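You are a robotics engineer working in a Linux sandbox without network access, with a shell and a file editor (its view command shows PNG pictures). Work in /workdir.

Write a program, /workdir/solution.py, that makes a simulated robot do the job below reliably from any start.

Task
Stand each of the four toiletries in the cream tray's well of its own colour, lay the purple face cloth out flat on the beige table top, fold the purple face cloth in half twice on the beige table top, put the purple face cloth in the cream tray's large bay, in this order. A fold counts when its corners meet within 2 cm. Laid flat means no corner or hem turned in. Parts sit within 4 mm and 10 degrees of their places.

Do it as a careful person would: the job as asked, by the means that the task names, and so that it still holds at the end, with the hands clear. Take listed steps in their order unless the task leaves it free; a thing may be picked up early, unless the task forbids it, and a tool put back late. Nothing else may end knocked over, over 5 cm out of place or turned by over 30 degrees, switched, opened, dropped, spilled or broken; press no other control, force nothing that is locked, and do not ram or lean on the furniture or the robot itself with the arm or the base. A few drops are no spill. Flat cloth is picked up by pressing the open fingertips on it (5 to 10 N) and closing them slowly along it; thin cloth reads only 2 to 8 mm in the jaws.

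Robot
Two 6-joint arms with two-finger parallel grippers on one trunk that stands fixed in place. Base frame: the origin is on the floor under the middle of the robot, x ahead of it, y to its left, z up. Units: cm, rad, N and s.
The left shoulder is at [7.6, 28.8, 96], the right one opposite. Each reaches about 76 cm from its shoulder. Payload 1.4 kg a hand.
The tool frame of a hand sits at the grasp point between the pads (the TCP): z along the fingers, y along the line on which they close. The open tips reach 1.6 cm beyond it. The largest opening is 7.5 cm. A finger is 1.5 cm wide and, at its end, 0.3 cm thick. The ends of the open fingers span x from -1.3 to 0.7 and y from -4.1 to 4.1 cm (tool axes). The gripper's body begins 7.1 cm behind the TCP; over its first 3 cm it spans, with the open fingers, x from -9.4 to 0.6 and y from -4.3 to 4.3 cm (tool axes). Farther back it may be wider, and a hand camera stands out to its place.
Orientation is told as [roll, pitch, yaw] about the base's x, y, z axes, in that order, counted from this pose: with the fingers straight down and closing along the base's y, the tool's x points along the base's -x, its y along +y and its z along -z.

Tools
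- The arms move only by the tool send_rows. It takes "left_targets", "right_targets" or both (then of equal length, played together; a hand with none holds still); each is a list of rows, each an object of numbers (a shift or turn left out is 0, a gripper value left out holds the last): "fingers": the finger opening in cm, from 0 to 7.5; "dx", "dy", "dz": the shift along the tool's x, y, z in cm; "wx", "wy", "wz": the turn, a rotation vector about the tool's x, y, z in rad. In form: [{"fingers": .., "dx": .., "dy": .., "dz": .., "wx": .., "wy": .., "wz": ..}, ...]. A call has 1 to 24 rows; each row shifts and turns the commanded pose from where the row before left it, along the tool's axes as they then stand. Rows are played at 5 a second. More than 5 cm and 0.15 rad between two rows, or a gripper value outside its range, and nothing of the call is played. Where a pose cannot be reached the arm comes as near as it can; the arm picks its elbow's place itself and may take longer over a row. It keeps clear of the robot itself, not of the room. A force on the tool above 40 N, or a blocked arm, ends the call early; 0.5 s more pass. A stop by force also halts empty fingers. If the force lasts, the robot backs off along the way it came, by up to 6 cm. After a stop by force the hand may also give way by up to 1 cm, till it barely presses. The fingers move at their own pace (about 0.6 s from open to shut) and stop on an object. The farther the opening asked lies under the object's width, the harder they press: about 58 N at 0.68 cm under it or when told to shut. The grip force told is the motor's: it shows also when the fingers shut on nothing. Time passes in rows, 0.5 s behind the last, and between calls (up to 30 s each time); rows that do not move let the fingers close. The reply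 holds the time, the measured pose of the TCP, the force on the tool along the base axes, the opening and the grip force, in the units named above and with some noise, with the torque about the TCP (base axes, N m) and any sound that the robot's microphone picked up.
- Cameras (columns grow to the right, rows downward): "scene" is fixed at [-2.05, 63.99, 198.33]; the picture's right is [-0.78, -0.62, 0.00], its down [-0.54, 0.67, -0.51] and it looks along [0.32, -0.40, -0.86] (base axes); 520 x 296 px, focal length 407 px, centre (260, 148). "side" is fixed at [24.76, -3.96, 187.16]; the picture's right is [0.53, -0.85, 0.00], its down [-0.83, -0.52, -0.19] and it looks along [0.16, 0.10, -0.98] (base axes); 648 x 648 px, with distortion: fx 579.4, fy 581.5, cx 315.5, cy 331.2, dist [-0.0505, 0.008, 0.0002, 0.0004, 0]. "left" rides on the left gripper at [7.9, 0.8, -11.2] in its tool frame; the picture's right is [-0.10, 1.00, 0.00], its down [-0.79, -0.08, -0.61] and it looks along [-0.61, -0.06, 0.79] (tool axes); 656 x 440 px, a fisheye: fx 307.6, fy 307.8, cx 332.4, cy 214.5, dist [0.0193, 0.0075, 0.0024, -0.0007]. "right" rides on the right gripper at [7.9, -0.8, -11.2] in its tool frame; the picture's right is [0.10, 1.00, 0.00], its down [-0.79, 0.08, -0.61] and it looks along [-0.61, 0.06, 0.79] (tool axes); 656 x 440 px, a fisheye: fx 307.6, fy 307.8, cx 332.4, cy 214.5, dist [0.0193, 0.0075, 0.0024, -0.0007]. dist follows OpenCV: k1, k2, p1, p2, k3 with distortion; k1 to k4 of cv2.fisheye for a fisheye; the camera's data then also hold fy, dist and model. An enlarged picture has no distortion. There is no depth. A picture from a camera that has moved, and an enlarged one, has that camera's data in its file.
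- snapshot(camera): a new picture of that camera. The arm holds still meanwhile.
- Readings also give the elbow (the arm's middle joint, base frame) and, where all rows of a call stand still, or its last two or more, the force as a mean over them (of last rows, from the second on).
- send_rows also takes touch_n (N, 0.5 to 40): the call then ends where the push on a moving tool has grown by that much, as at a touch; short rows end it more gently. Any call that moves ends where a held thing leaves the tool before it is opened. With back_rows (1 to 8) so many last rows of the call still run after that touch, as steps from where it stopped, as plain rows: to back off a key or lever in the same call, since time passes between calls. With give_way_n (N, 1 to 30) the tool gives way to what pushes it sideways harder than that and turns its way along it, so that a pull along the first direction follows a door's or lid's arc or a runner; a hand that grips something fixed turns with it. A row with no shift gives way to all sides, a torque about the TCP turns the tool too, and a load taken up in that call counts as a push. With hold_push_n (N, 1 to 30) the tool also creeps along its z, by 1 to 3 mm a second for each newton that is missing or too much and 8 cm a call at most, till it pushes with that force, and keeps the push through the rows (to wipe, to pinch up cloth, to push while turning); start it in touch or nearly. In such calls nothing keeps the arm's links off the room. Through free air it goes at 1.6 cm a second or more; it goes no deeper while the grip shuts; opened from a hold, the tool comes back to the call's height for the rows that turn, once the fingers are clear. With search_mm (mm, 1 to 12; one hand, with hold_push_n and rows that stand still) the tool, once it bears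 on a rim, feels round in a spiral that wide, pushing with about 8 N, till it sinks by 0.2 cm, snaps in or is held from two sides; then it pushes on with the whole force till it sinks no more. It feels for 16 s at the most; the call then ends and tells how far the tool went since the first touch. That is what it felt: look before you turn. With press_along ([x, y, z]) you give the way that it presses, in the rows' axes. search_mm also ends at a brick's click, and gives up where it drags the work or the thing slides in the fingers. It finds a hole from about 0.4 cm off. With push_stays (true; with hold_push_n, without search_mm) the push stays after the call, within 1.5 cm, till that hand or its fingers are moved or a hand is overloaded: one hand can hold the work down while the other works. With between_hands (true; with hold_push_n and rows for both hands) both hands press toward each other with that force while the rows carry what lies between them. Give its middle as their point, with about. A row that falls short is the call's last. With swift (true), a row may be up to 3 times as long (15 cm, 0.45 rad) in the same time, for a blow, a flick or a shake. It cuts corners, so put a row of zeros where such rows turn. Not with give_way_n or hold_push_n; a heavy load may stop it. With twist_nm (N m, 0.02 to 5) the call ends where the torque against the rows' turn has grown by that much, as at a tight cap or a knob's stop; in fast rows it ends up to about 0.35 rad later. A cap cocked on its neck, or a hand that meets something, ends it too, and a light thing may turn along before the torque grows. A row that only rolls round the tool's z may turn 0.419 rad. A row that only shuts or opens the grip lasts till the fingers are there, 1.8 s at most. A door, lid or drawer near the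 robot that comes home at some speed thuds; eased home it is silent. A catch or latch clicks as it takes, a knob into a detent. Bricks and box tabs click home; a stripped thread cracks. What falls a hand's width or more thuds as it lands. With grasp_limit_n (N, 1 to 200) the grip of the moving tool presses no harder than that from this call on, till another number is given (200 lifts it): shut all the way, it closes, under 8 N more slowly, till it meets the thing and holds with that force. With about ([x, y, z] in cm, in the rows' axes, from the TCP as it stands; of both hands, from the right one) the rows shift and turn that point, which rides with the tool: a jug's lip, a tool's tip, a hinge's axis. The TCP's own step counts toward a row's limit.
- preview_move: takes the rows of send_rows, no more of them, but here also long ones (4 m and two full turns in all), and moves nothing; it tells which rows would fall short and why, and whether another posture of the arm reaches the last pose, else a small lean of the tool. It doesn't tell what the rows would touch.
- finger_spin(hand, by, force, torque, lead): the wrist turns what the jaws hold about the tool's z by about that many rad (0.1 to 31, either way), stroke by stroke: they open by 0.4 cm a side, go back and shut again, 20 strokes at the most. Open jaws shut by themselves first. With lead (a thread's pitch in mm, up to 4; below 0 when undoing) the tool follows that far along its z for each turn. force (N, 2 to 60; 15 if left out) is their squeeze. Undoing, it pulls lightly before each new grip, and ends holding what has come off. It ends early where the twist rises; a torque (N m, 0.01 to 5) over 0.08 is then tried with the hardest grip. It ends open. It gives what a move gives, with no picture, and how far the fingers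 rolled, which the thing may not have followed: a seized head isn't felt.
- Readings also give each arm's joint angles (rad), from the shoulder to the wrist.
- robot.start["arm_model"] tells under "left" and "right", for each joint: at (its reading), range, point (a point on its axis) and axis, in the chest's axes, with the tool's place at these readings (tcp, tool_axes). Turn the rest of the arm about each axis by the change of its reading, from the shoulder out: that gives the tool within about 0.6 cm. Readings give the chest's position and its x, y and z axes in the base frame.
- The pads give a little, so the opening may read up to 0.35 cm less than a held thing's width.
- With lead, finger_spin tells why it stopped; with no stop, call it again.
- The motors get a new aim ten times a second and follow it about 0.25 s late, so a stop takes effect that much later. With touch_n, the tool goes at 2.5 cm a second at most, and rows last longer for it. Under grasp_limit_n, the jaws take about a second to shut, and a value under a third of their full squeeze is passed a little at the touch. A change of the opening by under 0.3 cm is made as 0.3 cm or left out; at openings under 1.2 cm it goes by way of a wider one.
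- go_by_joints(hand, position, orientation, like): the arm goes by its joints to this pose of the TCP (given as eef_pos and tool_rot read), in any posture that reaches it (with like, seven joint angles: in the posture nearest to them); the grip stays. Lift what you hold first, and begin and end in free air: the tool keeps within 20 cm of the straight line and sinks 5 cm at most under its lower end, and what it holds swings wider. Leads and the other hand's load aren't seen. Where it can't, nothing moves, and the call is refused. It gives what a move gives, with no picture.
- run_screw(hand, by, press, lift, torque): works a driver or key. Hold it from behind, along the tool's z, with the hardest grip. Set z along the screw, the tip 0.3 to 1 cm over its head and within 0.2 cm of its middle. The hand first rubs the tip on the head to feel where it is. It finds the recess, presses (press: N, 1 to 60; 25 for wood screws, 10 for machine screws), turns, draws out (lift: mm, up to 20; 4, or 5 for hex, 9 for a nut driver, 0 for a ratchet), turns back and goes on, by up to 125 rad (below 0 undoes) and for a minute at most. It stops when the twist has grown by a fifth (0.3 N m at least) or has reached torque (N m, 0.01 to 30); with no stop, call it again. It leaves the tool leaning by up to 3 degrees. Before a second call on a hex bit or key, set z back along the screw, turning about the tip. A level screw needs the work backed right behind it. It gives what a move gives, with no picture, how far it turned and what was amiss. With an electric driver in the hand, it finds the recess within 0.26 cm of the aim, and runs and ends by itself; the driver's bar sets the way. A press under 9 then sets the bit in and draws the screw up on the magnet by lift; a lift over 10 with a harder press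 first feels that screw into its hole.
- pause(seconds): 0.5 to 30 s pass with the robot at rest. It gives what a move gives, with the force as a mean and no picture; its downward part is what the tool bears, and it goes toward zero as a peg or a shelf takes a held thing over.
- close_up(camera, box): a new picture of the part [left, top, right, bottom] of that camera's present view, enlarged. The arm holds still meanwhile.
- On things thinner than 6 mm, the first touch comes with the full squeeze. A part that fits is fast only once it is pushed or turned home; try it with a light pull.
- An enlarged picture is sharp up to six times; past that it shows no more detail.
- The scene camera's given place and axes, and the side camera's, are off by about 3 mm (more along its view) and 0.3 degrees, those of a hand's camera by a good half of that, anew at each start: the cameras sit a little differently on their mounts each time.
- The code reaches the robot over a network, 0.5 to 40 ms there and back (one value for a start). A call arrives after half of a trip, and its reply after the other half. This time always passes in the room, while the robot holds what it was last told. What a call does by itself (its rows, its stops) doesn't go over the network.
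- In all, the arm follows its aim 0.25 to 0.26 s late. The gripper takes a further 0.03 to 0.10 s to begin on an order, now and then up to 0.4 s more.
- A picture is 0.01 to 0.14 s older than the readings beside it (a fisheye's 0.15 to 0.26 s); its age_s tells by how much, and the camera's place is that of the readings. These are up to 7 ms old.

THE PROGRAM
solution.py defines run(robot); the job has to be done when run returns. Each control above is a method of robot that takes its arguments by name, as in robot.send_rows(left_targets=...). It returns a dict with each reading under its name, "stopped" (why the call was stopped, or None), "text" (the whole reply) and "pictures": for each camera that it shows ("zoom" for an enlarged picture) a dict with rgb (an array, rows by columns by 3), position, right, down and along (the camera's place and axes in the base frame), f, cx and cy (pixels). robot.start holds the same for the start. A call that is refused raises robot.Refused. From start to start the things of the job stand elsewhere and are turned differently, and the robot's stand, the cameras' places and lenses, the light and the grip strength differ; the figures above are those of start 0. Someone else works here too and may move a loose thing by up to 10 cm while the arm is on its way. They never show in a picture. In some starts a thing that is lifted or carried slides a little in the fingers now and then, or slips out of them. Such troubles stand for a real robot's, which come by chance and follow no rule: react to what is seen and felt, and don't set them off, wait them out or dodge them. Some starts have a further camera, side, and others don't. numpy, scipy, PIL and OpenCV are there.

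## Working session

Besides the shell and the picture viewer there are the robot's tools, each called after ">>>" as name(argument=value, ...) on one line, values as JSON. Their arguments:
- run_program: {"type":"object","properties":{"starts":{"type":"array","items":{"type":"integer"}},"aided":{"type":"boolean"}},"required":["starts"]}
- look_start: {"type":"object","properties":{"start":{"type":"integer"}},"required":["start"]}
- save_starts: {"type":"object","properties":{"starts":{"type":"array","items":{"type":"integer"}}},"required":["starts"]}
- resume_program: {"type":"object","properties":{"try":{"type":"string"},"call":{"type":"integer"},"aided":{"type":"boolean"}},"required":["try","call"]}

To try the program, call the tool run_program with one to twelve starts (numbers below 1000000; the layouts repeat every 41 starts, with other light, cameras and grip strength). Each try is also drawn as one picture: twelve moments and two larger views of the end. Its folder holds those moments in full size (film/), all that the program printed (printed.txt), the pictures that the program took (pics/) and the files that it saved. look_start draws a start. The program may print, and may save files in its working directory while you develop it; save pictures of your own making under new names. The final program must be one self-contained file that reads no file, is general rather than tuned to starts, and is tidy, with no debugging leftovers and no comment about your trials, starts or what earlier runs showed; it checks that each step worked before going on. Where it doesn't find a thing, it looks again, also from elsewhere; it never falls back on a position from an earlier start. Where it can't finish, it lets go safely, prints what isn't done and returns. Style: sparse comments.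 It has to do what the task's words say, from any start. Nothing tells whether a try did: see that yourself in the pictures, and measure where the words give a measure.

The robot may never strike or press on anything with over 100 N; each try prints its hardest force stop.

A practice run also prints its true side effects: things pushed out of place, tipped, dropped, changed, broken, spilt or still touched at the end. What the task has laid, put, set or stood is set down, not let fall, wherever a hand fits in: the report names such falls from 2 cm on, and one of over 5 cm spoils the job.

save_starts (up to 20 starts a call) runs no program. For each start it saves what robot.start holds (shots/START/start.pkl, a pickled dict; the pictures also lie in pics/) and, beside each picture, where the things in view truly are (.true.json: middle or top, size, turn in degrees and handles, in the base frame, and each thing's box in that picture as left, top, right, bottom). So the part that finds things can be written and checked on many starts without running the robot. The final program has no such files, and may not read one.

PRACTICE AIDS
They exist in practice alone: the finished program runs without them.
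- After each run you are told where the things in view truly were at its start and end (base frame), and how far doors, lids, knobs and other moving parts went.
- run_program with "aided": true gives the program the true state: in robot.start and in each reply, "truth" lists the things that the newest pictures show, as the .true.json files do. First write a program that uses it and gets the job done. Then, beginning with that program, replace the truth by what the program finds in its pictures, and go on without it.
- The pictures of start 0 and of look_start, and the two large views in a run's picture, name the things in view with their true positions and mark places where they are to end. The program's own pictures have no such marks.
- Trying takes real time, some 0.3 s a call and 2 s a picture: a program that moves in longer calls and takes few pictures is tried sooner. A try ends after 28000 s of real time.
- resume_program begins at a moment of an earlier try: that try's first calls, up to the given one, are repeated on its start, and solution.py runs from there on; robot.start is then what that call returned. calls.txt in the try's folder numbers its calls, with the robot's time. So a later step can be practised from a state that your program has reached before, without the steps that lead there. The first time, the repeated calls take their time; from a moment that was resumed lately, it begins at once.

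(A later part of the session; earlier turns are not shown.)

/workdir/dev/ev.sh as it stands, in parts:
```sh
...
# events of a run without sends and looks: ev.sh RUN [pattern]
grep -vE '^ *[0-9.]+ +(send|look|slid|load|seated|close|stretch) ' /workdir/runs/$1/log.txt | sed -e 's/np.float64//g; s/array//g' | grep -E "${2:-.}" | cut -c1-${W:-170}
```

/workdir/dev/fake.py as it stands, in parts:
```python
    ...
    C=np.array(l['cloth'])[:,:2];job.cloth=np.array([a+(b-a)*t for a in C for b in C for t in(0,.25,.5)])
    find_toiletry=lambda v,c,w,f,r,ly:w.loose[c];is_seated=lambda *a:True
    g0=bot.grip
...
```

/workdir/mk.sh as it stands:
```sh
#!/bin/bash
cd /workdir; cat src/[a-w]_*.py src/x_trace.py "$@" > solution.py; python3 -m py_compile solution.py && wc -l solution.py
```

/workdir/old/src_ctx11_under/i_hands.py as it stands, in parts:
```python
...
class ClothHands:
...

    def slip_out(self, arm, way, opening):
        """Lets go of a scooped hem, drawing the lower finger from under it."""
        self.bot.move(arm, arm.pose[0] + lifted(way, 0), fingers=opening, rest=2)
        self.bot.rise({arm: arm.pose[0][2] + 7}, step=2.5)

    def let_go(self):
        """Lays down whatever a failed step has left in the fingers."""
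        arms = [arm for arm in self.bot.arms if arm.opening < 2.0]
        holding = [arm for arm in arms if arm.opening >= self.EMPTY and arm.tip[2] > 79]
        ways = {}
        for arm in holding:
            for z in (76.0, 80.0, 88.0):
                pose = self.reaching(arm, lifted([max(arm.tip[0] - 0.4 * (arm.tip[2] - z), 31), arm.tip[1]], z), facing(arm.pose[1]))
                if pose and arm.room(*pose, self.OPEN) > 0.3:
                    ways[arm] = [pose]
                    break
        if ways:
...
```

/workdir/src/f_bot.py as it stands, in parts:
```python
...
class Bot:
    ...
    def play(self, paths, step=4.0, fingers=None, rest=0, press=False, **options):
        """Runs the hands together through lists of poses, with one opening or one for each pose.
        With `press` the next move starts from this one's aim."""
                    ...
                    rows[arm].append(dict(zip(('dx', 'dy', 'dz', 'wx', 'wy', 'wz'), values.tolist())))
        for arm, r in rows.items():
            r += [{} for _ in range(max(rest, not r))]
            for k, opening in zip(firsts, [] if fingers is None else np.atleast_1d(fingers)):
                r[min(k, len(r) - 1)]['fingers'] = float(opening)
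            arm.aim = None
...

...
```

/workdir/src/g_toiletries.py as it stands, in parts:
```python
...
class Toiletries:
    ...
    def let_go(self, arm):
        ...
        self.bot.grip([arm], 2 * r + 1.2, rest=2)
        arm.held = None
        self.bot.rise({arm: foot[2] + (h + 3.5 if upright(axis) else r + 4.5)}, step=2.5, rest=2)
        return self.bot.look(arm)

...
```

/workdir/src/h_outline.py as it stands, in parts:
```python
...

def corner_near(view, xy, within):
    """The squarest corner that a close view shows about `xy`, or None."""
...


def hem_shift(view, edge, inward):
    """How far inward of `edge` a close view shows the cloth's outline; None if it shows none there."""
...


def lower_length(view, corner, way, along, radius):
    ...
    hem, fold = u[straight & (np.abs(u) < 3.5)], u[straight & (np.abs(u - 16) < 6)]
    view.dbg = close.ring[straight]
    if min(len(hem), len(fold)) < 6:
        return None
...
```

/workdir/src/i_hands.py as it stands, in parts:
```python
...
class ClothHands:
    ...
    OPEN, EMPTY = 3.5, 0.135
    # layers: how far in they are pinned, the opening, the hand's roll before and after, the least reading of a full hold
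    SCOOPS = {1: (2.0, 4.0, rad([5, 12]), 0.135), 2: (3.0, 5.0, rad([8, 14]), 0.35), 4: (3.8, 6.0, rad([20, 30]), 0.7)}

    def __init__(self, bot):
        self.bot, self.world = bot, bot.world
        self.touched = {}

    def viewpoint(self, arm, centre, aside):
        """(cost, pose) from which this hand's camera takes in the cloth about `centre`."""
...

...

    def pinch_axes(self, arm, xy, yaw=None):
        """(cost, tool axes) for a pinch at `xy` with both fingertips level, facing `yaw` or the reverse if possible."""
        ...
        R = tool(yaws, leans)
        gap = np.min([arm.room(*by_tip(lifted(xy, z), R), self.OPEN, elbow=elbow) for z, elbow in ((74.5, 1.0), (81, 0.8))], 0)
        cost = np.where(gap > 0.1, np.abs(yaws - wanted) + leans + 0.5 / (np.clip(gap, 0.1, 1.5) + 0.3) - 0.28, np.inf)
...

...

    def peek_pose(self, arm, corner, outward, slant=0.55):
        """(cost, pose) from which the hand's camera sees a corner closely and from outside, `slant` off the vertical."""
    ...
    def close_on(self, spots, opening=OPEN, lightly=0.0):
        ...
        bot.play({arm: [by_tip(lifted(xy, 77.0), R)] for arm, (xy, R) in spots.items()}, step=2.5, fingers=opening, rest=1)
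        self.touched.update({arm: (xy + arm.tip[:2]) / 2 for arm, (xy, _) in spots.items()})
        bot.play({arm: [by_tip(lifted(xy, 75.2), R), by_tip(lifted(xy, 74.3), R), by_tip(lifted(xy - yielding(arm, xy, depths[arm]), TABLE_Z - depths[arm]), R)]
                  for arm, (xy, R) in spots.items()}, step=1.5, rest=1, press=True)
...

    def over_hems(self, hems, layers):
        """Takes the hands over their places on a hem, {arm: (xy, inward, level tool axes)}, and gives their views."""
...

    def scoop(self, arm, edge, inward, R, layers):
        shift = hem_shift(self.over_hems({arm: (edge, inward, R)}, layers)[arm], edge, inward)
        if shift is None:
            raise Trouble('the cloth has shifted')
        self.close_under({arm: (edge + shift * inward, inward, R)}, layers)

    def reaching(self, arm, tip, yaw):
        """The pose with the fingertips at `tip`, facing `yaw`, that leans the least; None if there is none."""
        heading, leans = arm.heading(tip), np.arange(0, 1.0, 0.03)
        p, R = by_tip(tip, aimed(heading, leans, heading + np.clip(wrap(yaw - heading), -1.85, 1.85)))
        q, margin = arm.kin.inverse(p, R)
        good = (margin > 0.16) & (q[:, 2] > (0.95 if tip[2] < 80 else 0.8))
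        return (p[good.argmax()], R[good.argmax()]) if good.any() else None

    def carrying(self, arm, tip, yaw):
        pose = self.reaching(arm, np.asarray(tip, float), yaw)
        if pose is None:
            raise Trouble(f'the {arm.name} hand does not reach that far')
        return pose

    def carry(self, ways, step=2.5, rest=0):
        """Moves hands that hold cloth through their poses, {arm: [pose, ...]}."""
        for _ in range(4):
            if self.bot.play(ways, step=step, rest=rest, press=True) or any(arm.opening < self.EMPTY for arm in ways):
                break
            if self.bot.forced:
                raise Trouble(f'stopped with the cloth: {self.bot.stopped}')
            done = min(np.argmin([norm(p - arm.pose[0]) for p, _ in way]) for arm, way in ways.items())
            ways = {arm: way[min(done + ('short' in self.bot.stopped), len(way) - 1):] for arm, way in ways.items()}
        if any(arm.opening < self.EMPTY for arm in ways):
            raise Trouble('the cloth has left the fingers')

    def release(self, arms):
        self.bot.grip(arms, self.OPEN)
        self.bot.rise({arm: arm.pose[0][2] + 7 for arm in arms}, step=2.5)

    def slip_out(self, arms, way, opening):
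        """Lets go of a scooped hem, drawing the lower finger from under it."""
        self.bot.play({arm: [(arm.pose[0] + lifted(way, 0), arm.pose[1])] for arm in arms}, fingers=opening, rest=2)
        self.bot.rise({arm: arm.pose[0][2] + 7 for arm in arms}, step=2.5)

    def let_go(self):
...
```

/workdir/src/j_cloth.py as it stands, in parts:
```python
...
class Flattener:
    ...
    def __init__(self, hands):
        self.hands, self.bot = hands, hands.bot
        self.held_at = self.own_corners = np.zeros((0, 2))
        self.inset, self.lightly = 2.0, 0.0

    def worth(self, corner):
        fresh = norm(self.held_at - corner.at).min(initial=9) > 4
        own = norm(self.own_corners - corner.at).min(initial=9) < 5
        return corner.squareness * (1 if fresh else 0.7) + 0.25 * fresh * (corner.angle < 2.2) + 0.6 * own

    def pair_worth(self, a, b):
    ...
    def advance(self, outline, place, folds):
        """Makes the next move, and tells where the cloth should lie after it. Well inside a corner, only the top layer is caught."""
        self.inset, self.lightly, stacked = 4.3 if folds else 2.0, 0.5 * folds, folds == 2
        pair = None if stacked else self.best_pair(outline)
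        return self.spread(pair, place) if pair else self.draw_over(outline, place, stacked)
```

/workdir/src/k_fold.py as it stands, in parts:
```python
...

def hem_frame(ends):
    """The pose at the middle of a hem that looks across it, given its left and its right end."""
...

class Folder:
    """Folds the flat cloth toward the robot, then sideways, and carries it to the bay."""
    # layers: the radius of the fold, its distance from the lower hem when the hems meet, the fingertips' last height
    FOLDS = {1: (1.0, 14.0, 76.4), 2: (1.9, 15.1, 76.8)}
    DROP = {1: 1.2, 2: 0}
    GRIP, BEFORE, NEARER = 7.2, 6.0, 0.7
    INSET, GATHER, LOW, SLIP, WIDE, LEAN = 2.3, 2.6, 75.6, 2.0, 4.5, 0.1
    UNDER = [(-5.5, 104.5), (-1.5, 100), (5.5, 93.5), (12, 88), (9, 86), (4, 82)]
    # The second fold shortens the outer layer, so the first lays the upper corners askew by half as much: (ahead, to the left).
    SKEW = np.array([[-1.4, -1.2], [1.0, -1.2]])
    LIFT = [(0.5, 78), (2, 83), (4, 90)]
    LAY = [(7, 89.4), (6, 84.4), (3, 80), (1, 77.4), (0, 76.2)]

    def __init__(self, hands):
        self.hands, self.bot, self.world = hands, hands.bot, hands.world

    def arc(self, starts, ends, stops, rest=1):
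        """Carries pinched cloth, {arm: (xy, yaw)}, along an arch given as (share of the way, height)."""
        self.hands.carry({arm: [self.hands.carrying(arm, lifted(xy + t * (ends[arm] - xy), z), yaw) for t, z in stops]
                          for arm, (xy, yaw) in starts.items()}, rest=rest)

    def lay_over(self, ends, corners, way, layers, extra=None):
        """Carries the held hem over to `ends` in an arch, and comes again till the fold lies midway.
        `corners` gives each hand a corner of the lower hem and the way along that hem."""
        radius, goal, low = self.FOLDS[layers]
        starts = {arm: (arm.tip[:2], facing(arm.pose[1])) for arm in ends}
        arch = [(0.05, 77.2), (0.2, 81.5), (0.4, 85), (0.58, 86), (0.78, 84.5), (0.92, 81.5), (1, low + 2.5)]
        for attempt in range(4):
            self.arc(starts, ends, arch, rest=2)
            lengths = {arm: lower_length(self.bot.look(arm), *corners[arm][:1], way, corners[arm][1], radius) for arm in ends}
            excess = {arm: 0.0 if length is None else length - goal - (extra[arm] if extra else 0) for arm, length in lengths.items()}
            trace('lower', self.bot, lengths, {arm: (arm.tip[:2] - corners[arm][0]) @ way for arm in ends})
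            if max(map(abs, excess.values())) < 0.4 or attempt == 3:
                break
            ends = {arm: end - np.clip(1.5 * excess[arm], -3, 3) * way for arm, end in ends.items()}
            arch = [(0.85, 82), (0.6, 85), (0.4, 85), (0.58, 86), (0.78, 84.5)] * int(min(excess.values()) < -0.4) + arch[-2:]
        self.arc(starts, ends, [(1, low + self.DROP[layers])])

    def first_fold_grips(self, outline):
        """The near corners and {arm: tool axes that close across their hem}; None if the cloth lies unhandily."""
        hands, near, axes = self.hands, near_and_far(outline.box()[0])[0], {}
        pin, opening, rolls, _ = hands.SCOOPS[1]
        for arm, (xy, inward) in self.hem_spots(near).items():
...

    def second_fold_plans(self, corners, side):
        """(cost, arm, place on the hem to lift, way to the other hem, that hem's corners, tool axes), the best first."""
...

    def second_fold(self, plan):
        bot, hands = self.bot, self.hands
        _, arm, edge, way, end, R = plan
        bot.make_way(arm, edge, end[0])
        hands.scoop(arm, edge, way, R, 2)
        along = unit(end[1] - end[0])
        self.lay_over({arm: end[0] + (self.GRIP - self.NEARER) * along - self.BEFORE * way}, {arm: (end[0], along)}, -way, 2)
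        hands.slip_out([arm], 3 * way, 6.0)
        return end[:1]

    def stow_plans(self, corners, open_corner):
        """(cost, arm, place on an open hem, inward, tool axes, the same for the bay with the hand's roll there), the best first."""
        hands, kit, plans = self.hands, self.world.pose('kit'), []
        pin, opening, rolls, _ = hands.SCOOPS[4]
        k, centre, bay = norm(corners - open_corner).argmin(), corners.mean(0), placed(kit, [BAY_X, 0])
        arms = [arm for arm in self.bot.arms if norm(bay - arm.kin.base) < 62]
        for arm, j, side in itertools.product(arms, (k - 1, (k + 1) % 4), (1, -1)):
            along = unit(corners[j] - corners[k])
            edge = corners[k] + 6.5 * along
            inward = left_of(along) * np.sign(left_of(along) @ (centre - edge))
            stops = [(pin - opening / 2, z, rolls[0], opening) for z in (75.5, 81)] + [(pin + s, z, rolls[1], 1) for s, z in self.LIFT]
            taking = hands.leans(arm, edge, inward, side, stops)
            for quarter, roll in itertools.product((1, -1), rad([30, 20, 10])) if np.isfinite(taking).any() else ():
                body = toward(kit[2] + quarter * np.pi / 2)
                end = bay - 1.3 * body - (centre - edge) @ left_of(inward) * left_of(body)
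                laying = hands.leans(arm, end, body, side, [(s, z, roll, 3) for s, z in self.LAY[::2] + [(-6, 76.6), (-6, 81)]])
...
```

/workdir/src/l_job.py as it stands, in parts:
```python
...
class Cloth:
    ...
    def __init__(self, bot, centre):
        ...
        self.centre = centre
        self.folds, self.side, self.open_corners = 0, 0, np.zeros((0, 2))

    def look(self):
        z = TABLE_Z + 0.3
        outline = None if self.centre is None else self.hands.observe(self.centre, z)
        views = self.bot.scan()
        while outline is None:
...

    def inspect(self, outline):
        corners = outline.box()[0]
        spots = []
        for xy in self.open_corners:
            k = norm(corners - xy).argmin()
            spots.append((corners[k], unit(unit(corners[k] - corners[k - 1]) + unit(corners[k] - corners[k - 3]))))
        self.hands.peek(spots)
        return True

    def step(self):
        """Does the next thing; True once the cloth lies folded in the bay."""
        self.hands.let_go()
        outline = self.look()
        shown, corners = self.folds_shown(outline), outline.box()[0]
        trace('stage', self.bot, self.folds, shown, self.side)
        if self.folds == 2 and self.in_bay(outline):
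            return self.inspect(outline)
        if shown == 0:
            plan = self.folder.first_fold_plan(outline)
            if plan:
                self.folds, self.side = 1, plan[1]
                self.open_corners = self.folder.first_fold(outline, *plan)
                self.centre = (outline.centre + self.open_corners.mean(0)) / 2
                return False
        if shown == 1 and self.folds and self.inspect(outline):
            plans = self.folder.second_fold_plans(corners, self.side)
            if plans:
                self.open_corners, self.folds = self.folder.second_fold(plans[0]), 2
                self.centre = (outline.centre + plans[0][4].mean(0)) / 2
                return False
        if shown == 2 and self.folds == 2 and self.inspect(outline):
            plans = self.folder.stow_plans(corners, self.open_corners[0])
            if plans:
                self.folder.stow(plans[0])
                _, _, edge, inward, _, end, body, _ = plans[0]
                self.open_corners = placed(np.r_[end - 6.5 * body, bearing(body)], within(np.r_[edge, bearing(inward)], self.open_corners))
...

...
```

```bash
cd /workdir && export OMP_NUM_THREADS=1 && sed -i 's/    find_toiletry=lambda v,c,w,f,r,ly:w.loose\[c\]/    find_toiletry=lambda v,c,w,f,r,ly:w.loose[c]/' dev/fake.py && (cd dev && timeout 900 python3 fake.py > /tmp/fake.txt 2>&1 &) ; python3 - <<'E'
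def sub(f,*pairs):
    s=open(f).read()
    for a,b in pairs:
        assert s.count(a)==1,(f,a,s.count(a))
        s=s.replace(a,b)
    open(f,'w').write(s)
def between(f,a,b,new):
    s=open(f).read(); i=s.index(a); j=s.index(b,i) if b else len(s)
    open(f,'w').write(s[:i]+new+s[j:])

f='src/i_hands.py'
between(f,'    # layers: how far in','    def viewpoint','''    # layers: how far in they are pinned, the opening, the hand's roll before and after
    SCOOPS = {2: (3.0, 5.0, rad([8, 14])), 4: (4.4, 6.0, rad([20, 30]))}

    def __init__(self, bot):
        self.bot, self.world = bot, bot.world

''')
sub(f,("        self.touched.update({arm: (xy + arm.tip[:2]) / 2 for arm, (xy, _) in spots.items()})\n",""))
between(f,'    def over_hems','    def carry(','''    def scoop(self, arm, edge, inward, R, layers):
        """Takes hold of all layers at a hem: one finger pins them while the other comes in along the table top."""
        bot, depth, (pin, opening, rolls) = self.bot, 1.5, self.SCOOPS[layers]
        view = self.hover({arm: (edge + (pin - opening / 2) * inward, rolled(R, inward, rolls[0]))})[arm]
        shift = hem_shift(view, edge, inward)
        if shift is None:
            raise Trouble('the cloth has shifted')

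        def pose(width, z):
            roll = math.asin(min(opening * math.sin(rolls[0]) / max(width, 1), math.sin(rolls[1])))
            xy = edge + (shift + pin - width / 2) * inward
            return by_tip(lifted(xy - yielding(arm, xy, max(TABLE_Z - z, 0)), z + max(width, 1) / 2 * math.sin(roll)), rolled(R, inward, roll))

        widths = np.linspace(opening, 0, 9)
        bot.play({arm: [pose(opening, 78.2)]}, step=2.5, fingers=opening, rest=1)
        done = (bot.play({arm: [pose(opening, z) for z in (75.4, 74.4, TABLE_Z - depth)]}, step=1.5, rest=1, press=True)
                and bot.play({arm: [pose(w, TABLE_Z - depth) for w in widths[1:]]}, fingers=widths, rest=3, press=True))
        trace('scoop', bot, {arm: (edge + shift * inward, inward, R)})
        if not done or not 0.3 < arm.opening < 2.5:
            self.slip_out(arm, -2 * inward, opening)
            raise Trouble('the fingers did not get all layers')

    def reaching(self, arm, tip, yaw):
        """The pose with the fingertips at `tip`, facing `yaw`, that leans the least; None if there is none."""
        heading, leans = arm.heading(tip), np.arange(0, 1.0, 0.03)
        p, R = by_tip(tip, aimed(heading, leans, heading + np.clip(wrap(yaw - heading), -1.85, 1.85)))
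        q, margin = arm.kin.inverse(p, R)
        good = (margin > 0.16) & (q[:, 2] > (0.95 if tip[2] < 80 else 0.8))
        return (p[good.argmax()], R[good.argmax()]) if good.any() else None

    def carrying(self, arm, tip, yaw):
        """Like `reaching`, but gives up some of the yaw or of the distance where need be."""
        tip, heading = np.asarray(tip, float), arm.heading(tip)
        for short, share in itertools.product(np.arange(0, 7.0), (1, 0.6, 0)):
            pose = self.reaching(arm, tip - lifted(short * toward(heading), 0), heading + share * wrap(yaw - heading))
            if pose:
                return pose
        raise Trouble(f'the {arm.name} hand does not reach that far')

''')
sub(f,('''    def slip_out(self, arms, way, opening):
        """Lets go of a scooped hem, drawing the lower finger from under it."""
        self.bot.play({arm: [(arm.pose[0] + lifted(way, 0), arm.pose[1])] for arm in arms}, fingers=opening, rest=2)
        self.bot.rise({arm: arm.pose[0][2] + 7 for arm in arms}, step=2.5)
''','''    def slip_out(self, arm, way, opening):
        """Lets go of a scooped hem, drawing the lower finger from under it."""
        self.bot.move(arm, arm.pose[0] + lifted(way, 0), fingers=opening, rest=2)
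        self.bot.rise({arm: arm.pose[0][2] + 7}, step=2.5)

    def slide(self, xy, way, top):
        """Presses the open fingertips on a stack of this height and slides it along."""
        bot = self.bot
        cost, R, arm = min(((*self.pinch_axes(arm, xy, bearing(way), top), arm) for arm in bot.arms), key=lambda option: option[0])
        if not np.isfinite(cost):
            raise Trouble('the cloth cannot be reached')
        self.hover({arm: (xy, R)})
        stops = [(xy, top + 1.5), (xy, top - 2.0), (xy + way, top - 2.0)]
        bot.play({arm: [by_tip(lifted(at, z), R) for at, z in stops]}, step=1.0, fingers=self.OPEN, rest=2)
        bot.rise({arm: arm.pose[0][2] + 7}, step=2.5)
'''),
('def pinch_axes(self, arm, xy, yaw=None):','def pinch_axes(self, arm, xy, yaw=None, low=74.5):'),
('for z, elbow in ((74.5, 1.0), (81, 0.8))], 0)','for z, elbow in ((low, 1.0), (81, 0.8))], 0)'))

sub('src/f_bot.py',('''            for k, opening in zip(firsts, [] if fingers is None else np.atleast_1d(fingers)):
''','''            for k, opening in zip(firsts + [end], [] if fingers is None else np.atleast_1d(fingers)):
'''),('''        for arm, r in rows.items():
            r += [{}''','''        for arm, r in rows.items():
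            end = len(r)
            r += [{}'''),("r[min(k, len(r) - 1)]['fingers']","r[k]['fingers']"),
("with one opening or one for each pose.","with one opening or one for the start and for each pose."))

f='src/h_outline.py'
between(f,'def corner_near','def hem_shift','')
sub(f,("    view.dbg = close.ring[straight]\n",""))

f='src/k_fold.py'
between(f,'def hem_frame','    def second_fold_plans','''class Folder:
    """Folds the flat cloth toward the robot, then sideways, and carries it to the bay."""
    INSET, WIDE = 2.3, 3.5
    # The second fold shortens the outer layer. The first makes up for that by pinching off the middle: (end lifted next, other end).
    ASKEW = np.array([-0.5, -1.55])
    HANG = [(-18, 89.5), (-12.5, 84.5), (-7, 79.7), (-2, 76.7), (0, 76.0)]
    # The second fold: its radius, its distance from the lower hems when the hems meet, and the fingertips' last height.
    RADIUS, LOWER, LAST = 1.9, 15.1, 76.8
    GRIP, BEFORE, NEARER = 7.2, 6.0, 1.1
    ARCH = [(0.05, 77.2), (0.2, 81.5), (0.4, 85), (0.58, 86), (0.78, 84.5), (0.92, 81.5), (1, LAST + 2.5)]
    LIFT = [(0.5, 78), (2, 83), (4, 90)]
    LAY = [(7, 89.4), (6, 84.4), (3, 80), (1, 77.4), (0, 76.2)]

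    def __init__(self, hands):
        self.hands, self.bot, self.world = hands, hands.bot, hands.world

    def first_fold_plan(self, outline, place):
        """({arm: (place to pinch, tool axes)}, the cloth's corners, the fold's last pose, the side to lift next);
        None if the cloth lies unhandily."""
        hands, corners = self.hands, near_and_far(outline.box()[0])
        middles = corners.mean(0)
        ahead, half = -left_of(unit(middles[0] - middles[1])), norm(middles[0] - middles[1]) / 2 - self.INSET
        plans = []
        for x in (45.5, 44.0, 42.5):
            end, options = np.array([x, place[1], 0.0]), []
            for arm, outward in zip(self.bot.arms, (1, -1)):
                xy = middles.mean(0) + outward * half * left_of(ahead) + self.ASKEW.mean() * ahead
                options.append([])
                for side in (1, -1):
                    cost = hands.leans(arm, xy, ahead, side, [(0, 74.5, 0, self.WIDE), (0, 81, 0, self.WIDE)])
                    cost += hands.leans(arm, placed(end, [0, outward * half]), toward(end[2]), side, [(s, z, 0, self.WIDE) for s, z in self.HANG[::2]])
                    options[-1] += [(c, xy, tool(bearing(ahead) + side * np.pi / 2, lean)) for c, lean in zip(cost, LEANS) if np.isfinite(c)]
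            for pair in sorted(itertools.product(*options), key=lambda pair: pair[0][0] + pair[1][0]):
                spots = {arm: option[1:] for arm, option in zip(self.bot.arms, pair)}
                if hands.apart({arm: by_tip(lifted(xy, 75), R) for arm, (xy, R) in spots.items()}) > 4.0:
                    folded = placed(end, np.array([[-14, 14.7], [-14, -14.7], [1, -14.7], [1, 14.7]]))
                    costs = [min((plan[0] for plan in self.second_fold_plans(folded, side)), default=np.inf) for side in (0, 1)]
                    plans.append((min(costs), spots, corners, end, int(np.argmin(costs))))
                    break
            if plans and plans[-1][0] < 3:
                break
        return min(plans, key=lambda plan: plan[0])[1:] if plans else None

    def first_fold(self, spots, corners, end, side):
        """Lifts the cloth by the middles of two hems, so that it hangs double, and lays it down so."""
        bot, hands = self.bot, self.hands
        ahead, views = unit((corners[1] - corners[0]).sum(0)), hands.hover(spots)
        for k, arm in enumerate(bot.arms):
            (near, far), inward = corners[:, k], (2 * k - 1) * left_of(ahead)
            shifts = [hem_shift(views[arm], xy, way) for xy, way in ((near + 5.5 * inward, ahead), (far + 5.5 * inward, -ahead), ((near + far) / 2, inward))]
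            a, b, c = (shift or 0.0 for shift in shifts)
            trace('middle', bot, arm.name, shifts)
            if shifts.count(None) > 1 or abs(a + b) > 1.5:
                raise Trouble('the cloth has shifted')
            spots[arm] = (near + far) / 2 + ((a - b) / 2 + self.ASKEW[k - side]) * ahead + (c + self.INSET) * inward, spots[arm][1]
        trace('mid', bot, spots, ahead)
        if hands.close_on(spots, self.WIDE):
            raise Trouble('the fingers catch no cloth')
        trace('mid', bot, spots, ahead)
        start = np.r_[(bot.left.tip + bot.right.tip)[:2] / 2, bearing(bot.left.tip - bot.right.tip) - np.pi / 2]
        half = norm(bot.left.tip - bot.right.tip) / 2 + 0.2

        def through(stops):
            return {arm: [by_tip(lifted(placed(pose, [s, outward * half]), z), turn((pose[2] - start[2]) * UP) @ spots[arm][1])
                          for pose, s, z in stops] for arm, outward in zip(bot.arms, (1, -1))}

        hands.carry(through([(start, 0, 78), (start, 0, 89.5), (end, *self.HANG[0])]), rest=3)
        hands.carry(through([(end, *stop) for stop in self.HANG[1:]]), 2.0, rest=1)
        bot.grip(bot.arms, 5.0)
        bot.rise({arm: arm.pose[0][2] + 7 for arm in bot.arms}, step=2.5)

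''')
between(f,'    def second_fold(self','    def stow_plans','''    def second_fold(self, plan):
        """Carries one short hem over to the other in an arch, and comes again till the fold lies midway."""
        bot, hands = self.bot, self.hands
        _, arm, edge, way, end, R = plan
        bot.make_way(arm, edge, end[0])
        hands.scoop(arm, edge, way, R, 2)
        start, yaw, along = arm.tip[:2], facing(arm.pose[1]), unit(end[1] - end[0])
        goal, arch = end[0] + (self.GRIP - self.NEARER) * along - self.BEFORE * way, self.ARCH

        def through(stops):
            return {arm: [hands.carrying(arm, lifted(start + t * (goal - start), z), yaw) for t, z in stops]}

        for attempt in range(4):
            hands.carry(through(arch), rest=2)
            length = lower_length(bot.look(arm), end[0], -way, along, self.RADIUS)
            trace('lower', bot, {arm: length}, {arm: (arm.tip[:2] - end[0]) @ -way})
            excess = 0.0 if length is None else length - self.LOWER
            if abs(excess) < 0.4 or attempt == 3:
                break
            goal = goal + np.clip(1.5 * excess, -3, 3) * way
            arch = [(0.85, 82), (0.6, 85), *self.ARCH[2:]] if excess < 0 else self.ARCH[-2:]
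        hands.carry(through([(1, self.LAST)]), rest=1)
        hands.slip_out(arm, 3 * way, 6.0)

''')
s=open(f).read().replace('pin, opening, rolls, _ = ','pin, opening, rolls = '); open(f,'w').write(s)
E
cat /tmp/fake.txt
```

```text
(no output)
```

```bash
cd /workdir && for r in runs/04[2345]_* runs/025_*; do echo -n "${r#runs/}: "; grep -E "OUTLINE|TROUBLE|STAGE" $r/log.txt | sed -e 's/np.float64//g' | awk '{ if ($2=="OUTLINE") printf "%s@%d ", $7, $1; else if ($2=="TROUBLE") printf "T(%s %s %s) ", $(NF-2),$(NF-1),$NF}' | cut -c1-420; echo; done; cat /tmp/fake.txt
```

```text
042_start45: T(falls short: None) T(where it was) T(can be reached) T(can be reached) T(can be reached) T(can be reached) T(can be reached) T(can be reached) T(can be reached) T(can be reached) T(can be reached) T(can be reached) T(can be reached) T(can be reached) T(can be reached) T(can be reached) T(can be reached) 

042_start51: T(one has moved) 0.4@285 1.0@313 0.53@336 T(left the fingers) 0.52@360 0.56@390 1.01@420 0.51@449 0.28@480 T(get all layers) 0.28@511 T(get all layers) 0.28@541 T(get all layers) 0.28@572 T(get all layers) 0.28@607 T(get all layers) 0.28@638 

042_start52: T(where it was) T(one has moved) T(where it was) T(one has moved) T(where it was) T(where it was) T(where it was) T(one has moved) T(where it was) T(where it was) T(where it was) 

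042_start53: 0.41@184 0.48@211 0.93@240 1.03@270 0.51@304 0.24@343 0.24@380 0.26@388 0.27@425 0.2@457 0.26@487 T(reach that far) 0.28@516 0.29@549 0.31@581 T(and 0.07 rad)) 

042_start57: 0.39@206 0.37@227 0.55@253 1.01@283 0.51@317 0.27@355 0.31@394 0.29@396 

042_start69: 0.36@234 0.6@274 1.02@303 0.52@342 0.28@369 T(get all layers) 0.28@390 T(get all layers) 0.27@411 T(get all layers) 0.27@432 T(get all layers) 0.28@452 T(get all layers) 0.3@473 0.45@503 0.96@531 T(left the fingers) 0.28@554 

043_start10: 0.4@20 0.98@55 1.03@80 0.54@104 T(catch no cloth) 0.52@158 T(left the fingers) 0.49@185 0.49@214 0.57@238 0.54@263 0.58@289 0.58@318 0.62@347 0.97@376 0.56@403 

043_start11: 0.4@21 0.6@49 1.02@79 0.56@107 T(catch no cloth) 0.53@160 0.51@206 0.37@247 T(cloth has shifted) 0.35@260 0.41@289 0.25@309 T(catch no cloth) 0.31@352 

043_start13: 0.43@21 0.67@49 0.94@72 1.03@97 0.55@126 T(catch no cloth) 0.53@173 T(left the fingers) 0.34@206 0.41@227 0.37@247 1.0@280 0.54@307 T(catch no cloth) 0.53@348 

043_start35: 0.42@20 0.73@49 1.02@82 0.6@110 T(catch no cloth) 0.61@164 T(catch no cloth) 0.6@208 1.0@236 0.55@263 0.9@339 1.02@369 0.56@397 0.29@428 

043_start36: 0.35@21 0.6@48 1.01@78 0.6@106 0.57@160 0.61@189 1.0@218 0.92@254 1.03@281 0.55@311 T(catch no cloth) 0.53@367 T(catch no cloth) 

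043_start47: 0.38@20 T(left the fingers) 0.4@47 0.62@74 1.02@103 0.55@130 T(catch no cloth) 0.54@187 0.53@235 T(catch no cloth) 0.51@285 0.38@318 0.35@348 0.27@381 

044_start54: 0.43@22 0.7@49 0.95@78 1.0@114 0.56@142 T(reach that far) 0.55@163 T(reach that far) 0.55@181 0.96@211 0.9@237 0.91@263 0.91@294 1.02@321 T(catch no cloth) 1.01@347 0.55@376 T(reach that far) 

044_start76: 0.41@20 0.76@46 T(left the fingers) 0.78@67 1.03@96 0.55@120 0.51@161 0.98@185 0.61@209 0.6@249 1.0@279 0.55@307 0.28@340 T(get all layers) 

044_start77: 0.35@22 0.58@46 1.02@71 0.56@99 T(reach that far) 0.55@121 0.54@166 0.61@200 T(left the fingers) 0.27@226 T(reach that far) 0.39@247 T(reach that far) 0.4@262 T(reach that far) 0.41@276 T(reach that far) 0.44@291 T(reach that far) 0.45@305 T(reach that far) 0.45@320 T(reach that far) 

044_start88: 0.38@21 0.46@61 0.58@85 0.6@116 1.01@145 0.56@168 0.94@201 T(and 0.087 rad)) 0.94@210 0.77@242 0.69@266 0.51@294 1.03@319 0.54@347 0.52@380 

044_start92: 0.39@21 T(left the fingers) 0.28@44 0.28@48 0.42@86 0.43@118 0.72@150 0.48@171 0.84@200 1.0@230 0.55@258 1.0@287 0.53@315 1.01@353 0.55@376 0.29@405 0.24@451 0.21@454 

044_start93: 0.43@21 0.72@46 1.02@75 0.6@99 1.0@131 0.56@160 0.9@188 0.89@217 0.89@248 0.59@277 0.56@309 1.01@335 T(catch no cloth) 0.99@357 T(left the fingers) 1.0@376 0.55@401 0.3@432 0.27@472 

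045_start76: 0.55@122 0.55@163 0.28@192 

025_start0: 0.38@281 0.56@304 T(can be reached) T(the right hand) T(the right hand) T(the right hand) T(the right hand) T(the right hand) T(the right hand) T(the right hand) T(the right hand) T(the right hand) T(the right hand) 

025_start21: 0.4@207 0.59@234 0.73@266 0.98@290 0.79@317 0.89@346 0.76@375 0.73@398 0.98@422 0.54@444 0.29@475 0.31@513 

025_start27: T(into its well) T(into its well) T(into its well) T(into its well) T(into its well) T(into its well) T(into its well) T(into its well) T(into its well) T(into its well) T(into its well) T(into its well) T(into its well) T(into its well) T(the left hand) T(into its well) T(into its well) 

025_start34: T(where it was) 

025_start5: 0.35@244 0.54@271 1.02@301 0.96@330 0.85@363 1.03@393 0.54@418 T(get all layers) 0.55@437 T(get all layers) 0.54@457 T(left the fingers) 0.54@477 0.53@511 0.54@537 

025_start6: 0.38@262 T(left the fingers) 0.4@285 0.59@309 0.99@338 0.53@360 0.28@383 0.37@407 0.7@441 T(left the fingers) 0.68@468 1.0@493 T(left the fingers) 1.02@521 0.53@541 

Traceback (most recent call last):
  File "/workdir/dev/fake.py", line 47, in <module>
    job.survey()
    ~~~~~~~~~~^^
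  File "/workdir/src/g_toiletries.py", line 50, in survey
    world.leaflet = find_leaflet(views + bot.room_views[:1], world.pose('table'))
                    ~~~~~~~~~~~~^^^^^^^^^^^^^^^^^^^^^^^^^^^^^^^^^^^^^^^^^^^^^^^^^
  File "/workdir/src/c_world.py", line 79, in find_leaflet
    light = np.log(blur(view.raw, 0.7) + 8)
                        ^^^^^^^^
AttributeError: type object 'V' has no attribute 'raw'
```

```bash
cd /workdir && export OMP_NUM_THREADS=1 && sed -i 's/;is_seated=lambda \*a:True/;is_seated=lambda *a:True;find_leaflet=lambda *a:W.leaflet/' dev/fake.py && (cd dev && timeout 900 python3 fake.py > /tmp/fake.txt 2>&1 &) ; python3 - <<'E'
exec(open('/dev/stdin').read()) if 0 else None
def sub(f,*pairs):
    s=open(f).read()
    for a,b in pairs:
        assert s.count(a)==1,(f,a,s.count(a))
        s=s.replace(a,b)
    open(f,'w').write(s)
def between(f,a,b,new):
    s=open(f).read(); i=s.index(a); j=s.index(b,i) if b else len(s)
    open(f,'w').write(s[:i]+new+s[j:])
open('dev/ed.py','w').write('''def sub(f,*pairs):
    s=open(f).read()
    for a,b in pairs:
        assert s.count(a)==1,(f,a,s.count(a))
        s=s.replace(a,b)
    open(f,'w').write(s)
def between(f,a,b,new):
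    s=open(f).read(); i=s.index(a); j=s.index(b,i) if b else len(s)
    open(f,'w').write(s[:i]+new+s[j:])
''')
f='src/l_job.py'
sub(f,('''        self.folds, self.side, self.open_corners = 0, 0, np.zeros((0, 2))

    def look(self):
        z = TABLE_Z + 0.3
''','''        self.folds, self.side, self.open_corners = 0, 0, np.zeros((0, 2))
        self.stowed, self.nudges = False, 0

    def look(self):
        z = FLOOR_Z + 1.5 if self.stowed else TABLE_Z + 0.3
'''))
between(f,'    def inspect(self','def persist','''    def inspect(self, outline):
        corners = outline.box()[0]
        spots = []
        for xy in self.open_corners:
            k = norm(corners - xy).argmin()
            spots.append((corners[k], unit(unit(corners[k] - corners[k - 1]) + unit(corners[k] - corners[k - 3]))))
        try:
            self.hands.peek(spots)
        except Trouble:
            pass
        return True

    def settle_in_bay(self, outline):
        """True if the stack is clear of the bay's walls; else slides it toward the middle."""
        kit = self.world.pose('kit')
        local = within(kit, outline.ring) - [BAY_X, 0]
        low, high = np.percentile(local, [3, 97], axis=0)
        over = np.maximum(high, -low) - BAY_HALF
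        trace('bay', None, low, high)
        if over.max() < 0.3 or self.nudges == 3:
            return self.inspect(outline)
        self.nudges += 1
        self.hands.slide(outline.centre, placed(kit, -np.clip((low + high) / 2, -3, 3) * (over > -1)) - kit[:2], FLOOR_Z + 2.4)
        return False

    def fold_once(self, outline, place):
        plan = self.folder.first_fold_plan(outline, place)
        if plan:
            end, self.side = plan[2:]
            self.folds, self.open_corners = 1, placed(end, np.array([[-14, 14.7], [-14, -14.7]]))
            self.folder.first_fold(*plan)
            self.centre = placed(end, [-7, 0])
        return plan

    def fold_twice(self, outline):
        corners = outline.box()[0]
        plans = self.folder.second_fold_plans(corners, self.side) or self.folder.second_fold_plans(corners, 1 - self.side)
        if plans:
            end = plans[0][4]
            self.folder.second_fold(plans[0])
            self.folds, self.open_corners, self.centre = 2, end[:1], (outline.centre + end.mean(0)) / 2
        return plans

    def stow(self, outline):
        plans = self.folder.stow_plans(outline.box()[0], self.open_corners[0])
        if plans:
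            self.folder.stow(plans[0])
            _, _, edge, inward, _, end, body, _ = plans[0]
            self.open_corners = placed(np.r_[end - 6.5 * body, bearing(body)], within(np.r_[edge, bearing(inward)], self.open_corners))
            self.stowed, self.centre = True, placed(self.world.pose('kit'), [BAY_X, 0])
        return plans

    def step(self):
        """Does the next thing; True once the cloth lies folded in the bay."""
        self.hands.let_go()
        outline = self.look()
        shown = self.folds_shown(outline)
        trace('stage', self.bot, self.folds, shown, self.side)
        self.stowed = self.in_bay(outline)
        if self.stowed and self.folds == 2:
            return self.settle_in_bay(outline)
        if not self.folds and self.tray.make_room(outline):
            return False
        place = best_place(self.bot, self.world.pose('red') if 'red' in self.world.known else None)[1]
        if shown == 0 and self.fold_once(outline, place):
            return False
        if shown == 1 and self.folds and self.inspect(outline) and self.fold_twice(outline):
            return False
        if shown == 2 and self.folds == 2 and self.inspect(outline) and self.stow(outline):
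            return False
        if self.folds:
            self.flattener.begin(self.open_corners)
        layered, self.folds = shown or self.folds * (outline.area < 0.62 * CLOTH_SIDE ** 2 / max(self.folds, 1)), 0
        self.centre = self.flattener.advance(outline, place, layered)
        return False


''')
f='src/j_cloth.py'
sub(f,('''        self.held_at = self.own_corners = np.zeros((0, 2))
        self.inset, self.lightly = 2.0, 0.0
''','''        self.inset, self.lightly = 2.0, 0.0
        self.begin(np.zeros((0, 2)))

    def begin(self, own_corners):
        self.held_at, self.own_corners = np.zeros((0, 2)), own_corners
        self.largest, self.stalls = 0.0, 0
'''),
('''        self.inset, self.lightly, stacked = 4.3 if folds else 2.0, 0.5 * folds, folds == 2
        pair = None if stacked else self.best_pair(outline)
        return self.spread(pair, place) if pair else self.draw_over(outline, place, stacked)
''','''        self.inset, self.lightly = 4.3 if folds else 2.0, 0.5 * folds
        self.stalls = 0 if outline.area > 1.08 * self.largest else self.stalls + 1
        self.largest = max(self.largest, outline.area)
        if folds == 2 or self.stalls > 3:
            self.largest = 0.0
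            return self.draw_over(outline, place, True)
        pair = self.best_pair(outline)
        return self.spread(pair, place) if pair else self.draw_over(outline, place, False)
'''))
sub('src/i_hands.py',('slant=0.55','slant=0.3'))
E
sed -n 1,45p src/a_geo.py
```

```text
"""Packs the shower kit: four toiletries into their wells, then the face cloth flat, folded twice and into the bay."""
import collections
import itertools
import math

import cv2
import numpy as np
from scipy import ndimage
from scipy.spatial.transform import Rotation

TABLE_Z = 74.0
TABLE_SIZE = np.array([80.0, 122.0])
FLOOR_Z = 74.4
RIM_Z = 77.4
RING_Z = 76.15
KIT_HALF = np.array([14.5, 16.0])
BAY_X = -4.3
WELL_X = 10.0
RED_HALF = 8.0
LEAFLET_HALF = np.array([9.7, 21.0])
LEAFLET_HEIGHT = 26.5
LEAFLET_SLOPE = 0.48
CLOTH_SIDE = 29.5
PLATE = (17.0, 47.0, 85.0)  # the robot's stand reaches this far ahead, aside and up

# colour: radius, height, place of its well across the cream tray
TOILETRIES = {'pink': (2.5, 5.0, -3.85), 'green': (1.4, 7.4, -11.55),
              'orange': (1.75, 9.9, 3.85), 'blue': (2.1, 10.9, 11.55)}

DOWN = np.diag([-1.0, 1.0, -1.0])
UP = np.array([0.0, 0.0, 1.0])
TIP = np.array([-0.3, 0.0, 1.6])
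CAMERA = np.array([7.9, 0.0, -11.2])
rad = np.radians


def norm(v):
    return np.linalg.norm(v, axis=-1)


def unit(v):
    v = np.asarray(v, float)
    return v / (norm(v)[..., None] + 1e-12)
```

```bash
cd /workdir && export OMP_NUM_THREADS=1 && python3 - <<'E'
exec(open('dev/ed.py').read())
sub('src/a_geo.py',('BAY_X = -4.3\n','BAY_X = -4.3\nBAY_HALF = np.array([9.6, 15.4])\n'))
sub('src/l_job.py',('''    """Repeats a step till it reports its work done."""''','''    """Repeats a step till it gets through and reports nothing left to do."""'''),('            if step():\n','            if step() is not False:\n'))
sub('src/g_toiletries.py',('''                arm.held = None
        return True
''','''                arm.held = None
'''))
open('src/m_run.py','w').write('''

CLOTH_STEPS = 36


def run(robot):
    bot = Bot(robot)
    toiletries = Toiletries(bot)
    persist(toiletries.survey, 3)
    stood = persist(toiletries.step, 40)
    persist(toiletries.free_hands, 6)
    trace('bottles', bot)

    cloth = Cloth(bot, np.median(toiletries.cloth, 0) if len(toiletries.cloth) else None)
    if not persist(cloth.step, CLOTH_STEPS):
        print('Not done: the cloth does not lie folded twice in the bay.')
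    persist(cloth.hands.let_go, 3)
    if not persist(cloth.tray.put_back, 5):
        print('Not done: the red tray is not back in its place.')
    persist(cloth.hands.let_go, 3)

    if not (stood and persist(toiletries.step, 12)):
        persist(toiletries.free_hands, 6)
        print('Not done: not seen standing in its well:', ', '.join(sorted(set(TOILETRIES) - bot.world.filled)) or 'unchecked')
    for arm in bot.arms:
        persist(lambda: bot.park(arm), 2)
''')
open('src/y_full.py','w').write('''

_run, CLOTH_STEPS = run, 11


def run(robot):
    spy(robot)
    try:
        _run(robot)
    except Exception:
        print(traceback.format_exc()[-600:])
    if corners() is not None:
        say('END', spread4(), cs(), truth_bottles())
    print(_S['t'], _S['calls'], round(time.time() - _S['t0']))
''')
sub('src/x_trace.py',('''    elif kind == 'glance':''','''    elif kind == 'bottles':
        say('BOTTLES', _S['calls'], truth_bottles())
    elif kind == 'glance':'''),
('''        say('STAGE', _S['calls'], *a, corners() is not None and spread4(), cs())
''','''        say('STAGE', _S['calls'], *a, corners() is not None and spread4(), cs())
        if a[0] and 'idx' in _S: say('FOLD', a[0], *(fold1() if a[0] == 1 else fold2(a[2])))
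'''),
('''    elif kind == 'mid':
        spots''','''    elif kind == 'mid':
        if corners() is None: return
        spots'''))
between('src/x_trace.py',"    elif kind == 'held':","    elif kind == 'bottles':","")
E
./mk.sh src/y_full.py; cat /tmp/fake.txt; cat dev/fakecloth.py
```

```text
2663 solution.py
0 pL34 gR15[35  0] gL9 oR10[35 -6] oL9 bR34 156 79 10s
1 pL9 gL9 oL15 bL15 120 59 3s
2 pL9 gL29 oL15 bL29 119 56 3s
3 pL15 gL9 oL15 bL24 126 59 3s
src=open('/workdir/dev/fake.py').read().split("if __name__")
exec(src[0])
RealOutline=Outline
class FO:
    found=True
    def __init__(s,P):
        P=np.array(P,float);s.ring=np.concatenate([np.linspace(a,b,int(norm(b-a)/.2),endpoint=False) for a,b in zip(P,np.roll(P,-1,0))]);s.seen=np.ones(len(s.ring),bool);s.centre=P.mean(0);s.area=cv2.contourArea(P.astype(np.float32))
        s.corners=[Corner(s.ring,s.seen,norm(s.ring-p).argmin(),.2) for p in P]
    nearest=Outline.nearest;box=Outline.box
def fsetup(k):
    rb,bot,l=setup(k);W=bot.world;W.loose={};W.filled=set(TOILETRIES)
    bot.look=lambda a:V;bot.enlarge=lambda *a:V
    send=bot.send
    def s2(rows,**k):
        for r in rows.values():
            for x in r:
                if x.get('fingers')==0:x['fingers']=1.0
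        return send(rows,**k)
    bot.send=s2
    bot.play({bot.left:[(np.array([26,36,98.]),tool(0.))],bot.right:[(np.array([20,-30,98.]),tool(0.))]})
    return rb,bot,l
hem_shift=lambda *a:0.0
if __name__=='__main__':
  for k in map(int,sys.argv[1:]) if sys.argv[1:] else range(41):
    rb,bot,l=fsetup(k);W=bot.world;C=np.array(l['cloth'])[:,:2];cl=Cloth(bot,C.mean(0));t0=time.time()
    out=['%.1f'%best_place(bot,W.pose('red'))[0]]
    def wrapm(obj,name,tag):
        f=getattr(obj,name)
        def g(*a):
            out.append(tag(*a));return f(*a)
        setattr(obj,name,g)
    lean=lambda R:'%d'%np.degrees(np.arccos(min(1,-R[2,2])))
    wrapm(cl.tray,'slide',lambda g:'slide%s'%(g-W.pose('red'))[:2].round())
    wrapm(cl.flattener,'spread',lambda *a:'spread');wrapm(cl.flattener,'draw_over',lambda *a:'draw'+'H'*int(a[2]))
    wrapm(cl.folder,'first_fold',lambda o,g,s:'F1(%s)'%','.join(lean(R) for _,R in g.values()))
    wrapm(cl.folder,'second_fold',lambda p:'F2(%s%s%+d)'%(p[1].name[0],lean(p[5]),p[3][1].round()))
    wrapm(cl.folder,'stow',lambda p:'stow(%s%s in%d body%d R%s c%.1f)'%(p[1].name[0],lean(p[4]),np.degrees(bearing(p[3])),np.degrees(bearing(p[6])),lean(p[7]),p[0]))
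    try:
        cl.tray.make_room(FO([C[3],C[2],C[1],C[0]+[0,6]]));p=best_place(bot,W.pose('red'))[1]
        cl.tray.make_room(FO(np.array([[-1,-1],[1,-1],[1,1],[-1,1]])*14.75+p))
    except Trouble as e:out.append('TROUBLE '+str(e))
    cl.tray.slides=9
    room,p=best_place(bot,W.pose('red'));out.append('%.1f'%room);h=14.75
    sq=np.array([[-1,-1],[1,-1],[1,1],[-1,1]])
    def shapes():
        yield [C[3],C[2],C[1],C[0]+[0,6]]
        yield np.array([[2,14],[-1,-14],[16,-14],[20,0]])+p
        yield np.array([[-1,-1],[1,-1],[1,.8],[-.5,1]])*h+p
        yield sq*h+p
        yield sq*[7.6,h]+p-[7.1,0]
        yield sq*7.8+p-[7.1,0]+[0,7*np.sign(cl.open_corners[0][1]-p[1])]
        yield sq*7.8+placed(W.pose('kit'),[BAY_X,0])
    for P in shapes():
        o=FO(P);Outline=lambda *a,**k:o
        try:
            cl.centre=o.centre
            if cl.step():out.append('DONE')
        except Trouble as e:out.append('TROUBLE '+str(e))
    try:
        for _ in range(2):cl.tray.put_back()
        bot.park(*bot.arms)
    except Trouble as e:out.append('TROUBLE '+str(e))
    print(k,p,*out,round(rb.t),'%.0fs'%(time.time()-t0),flush=True)
```

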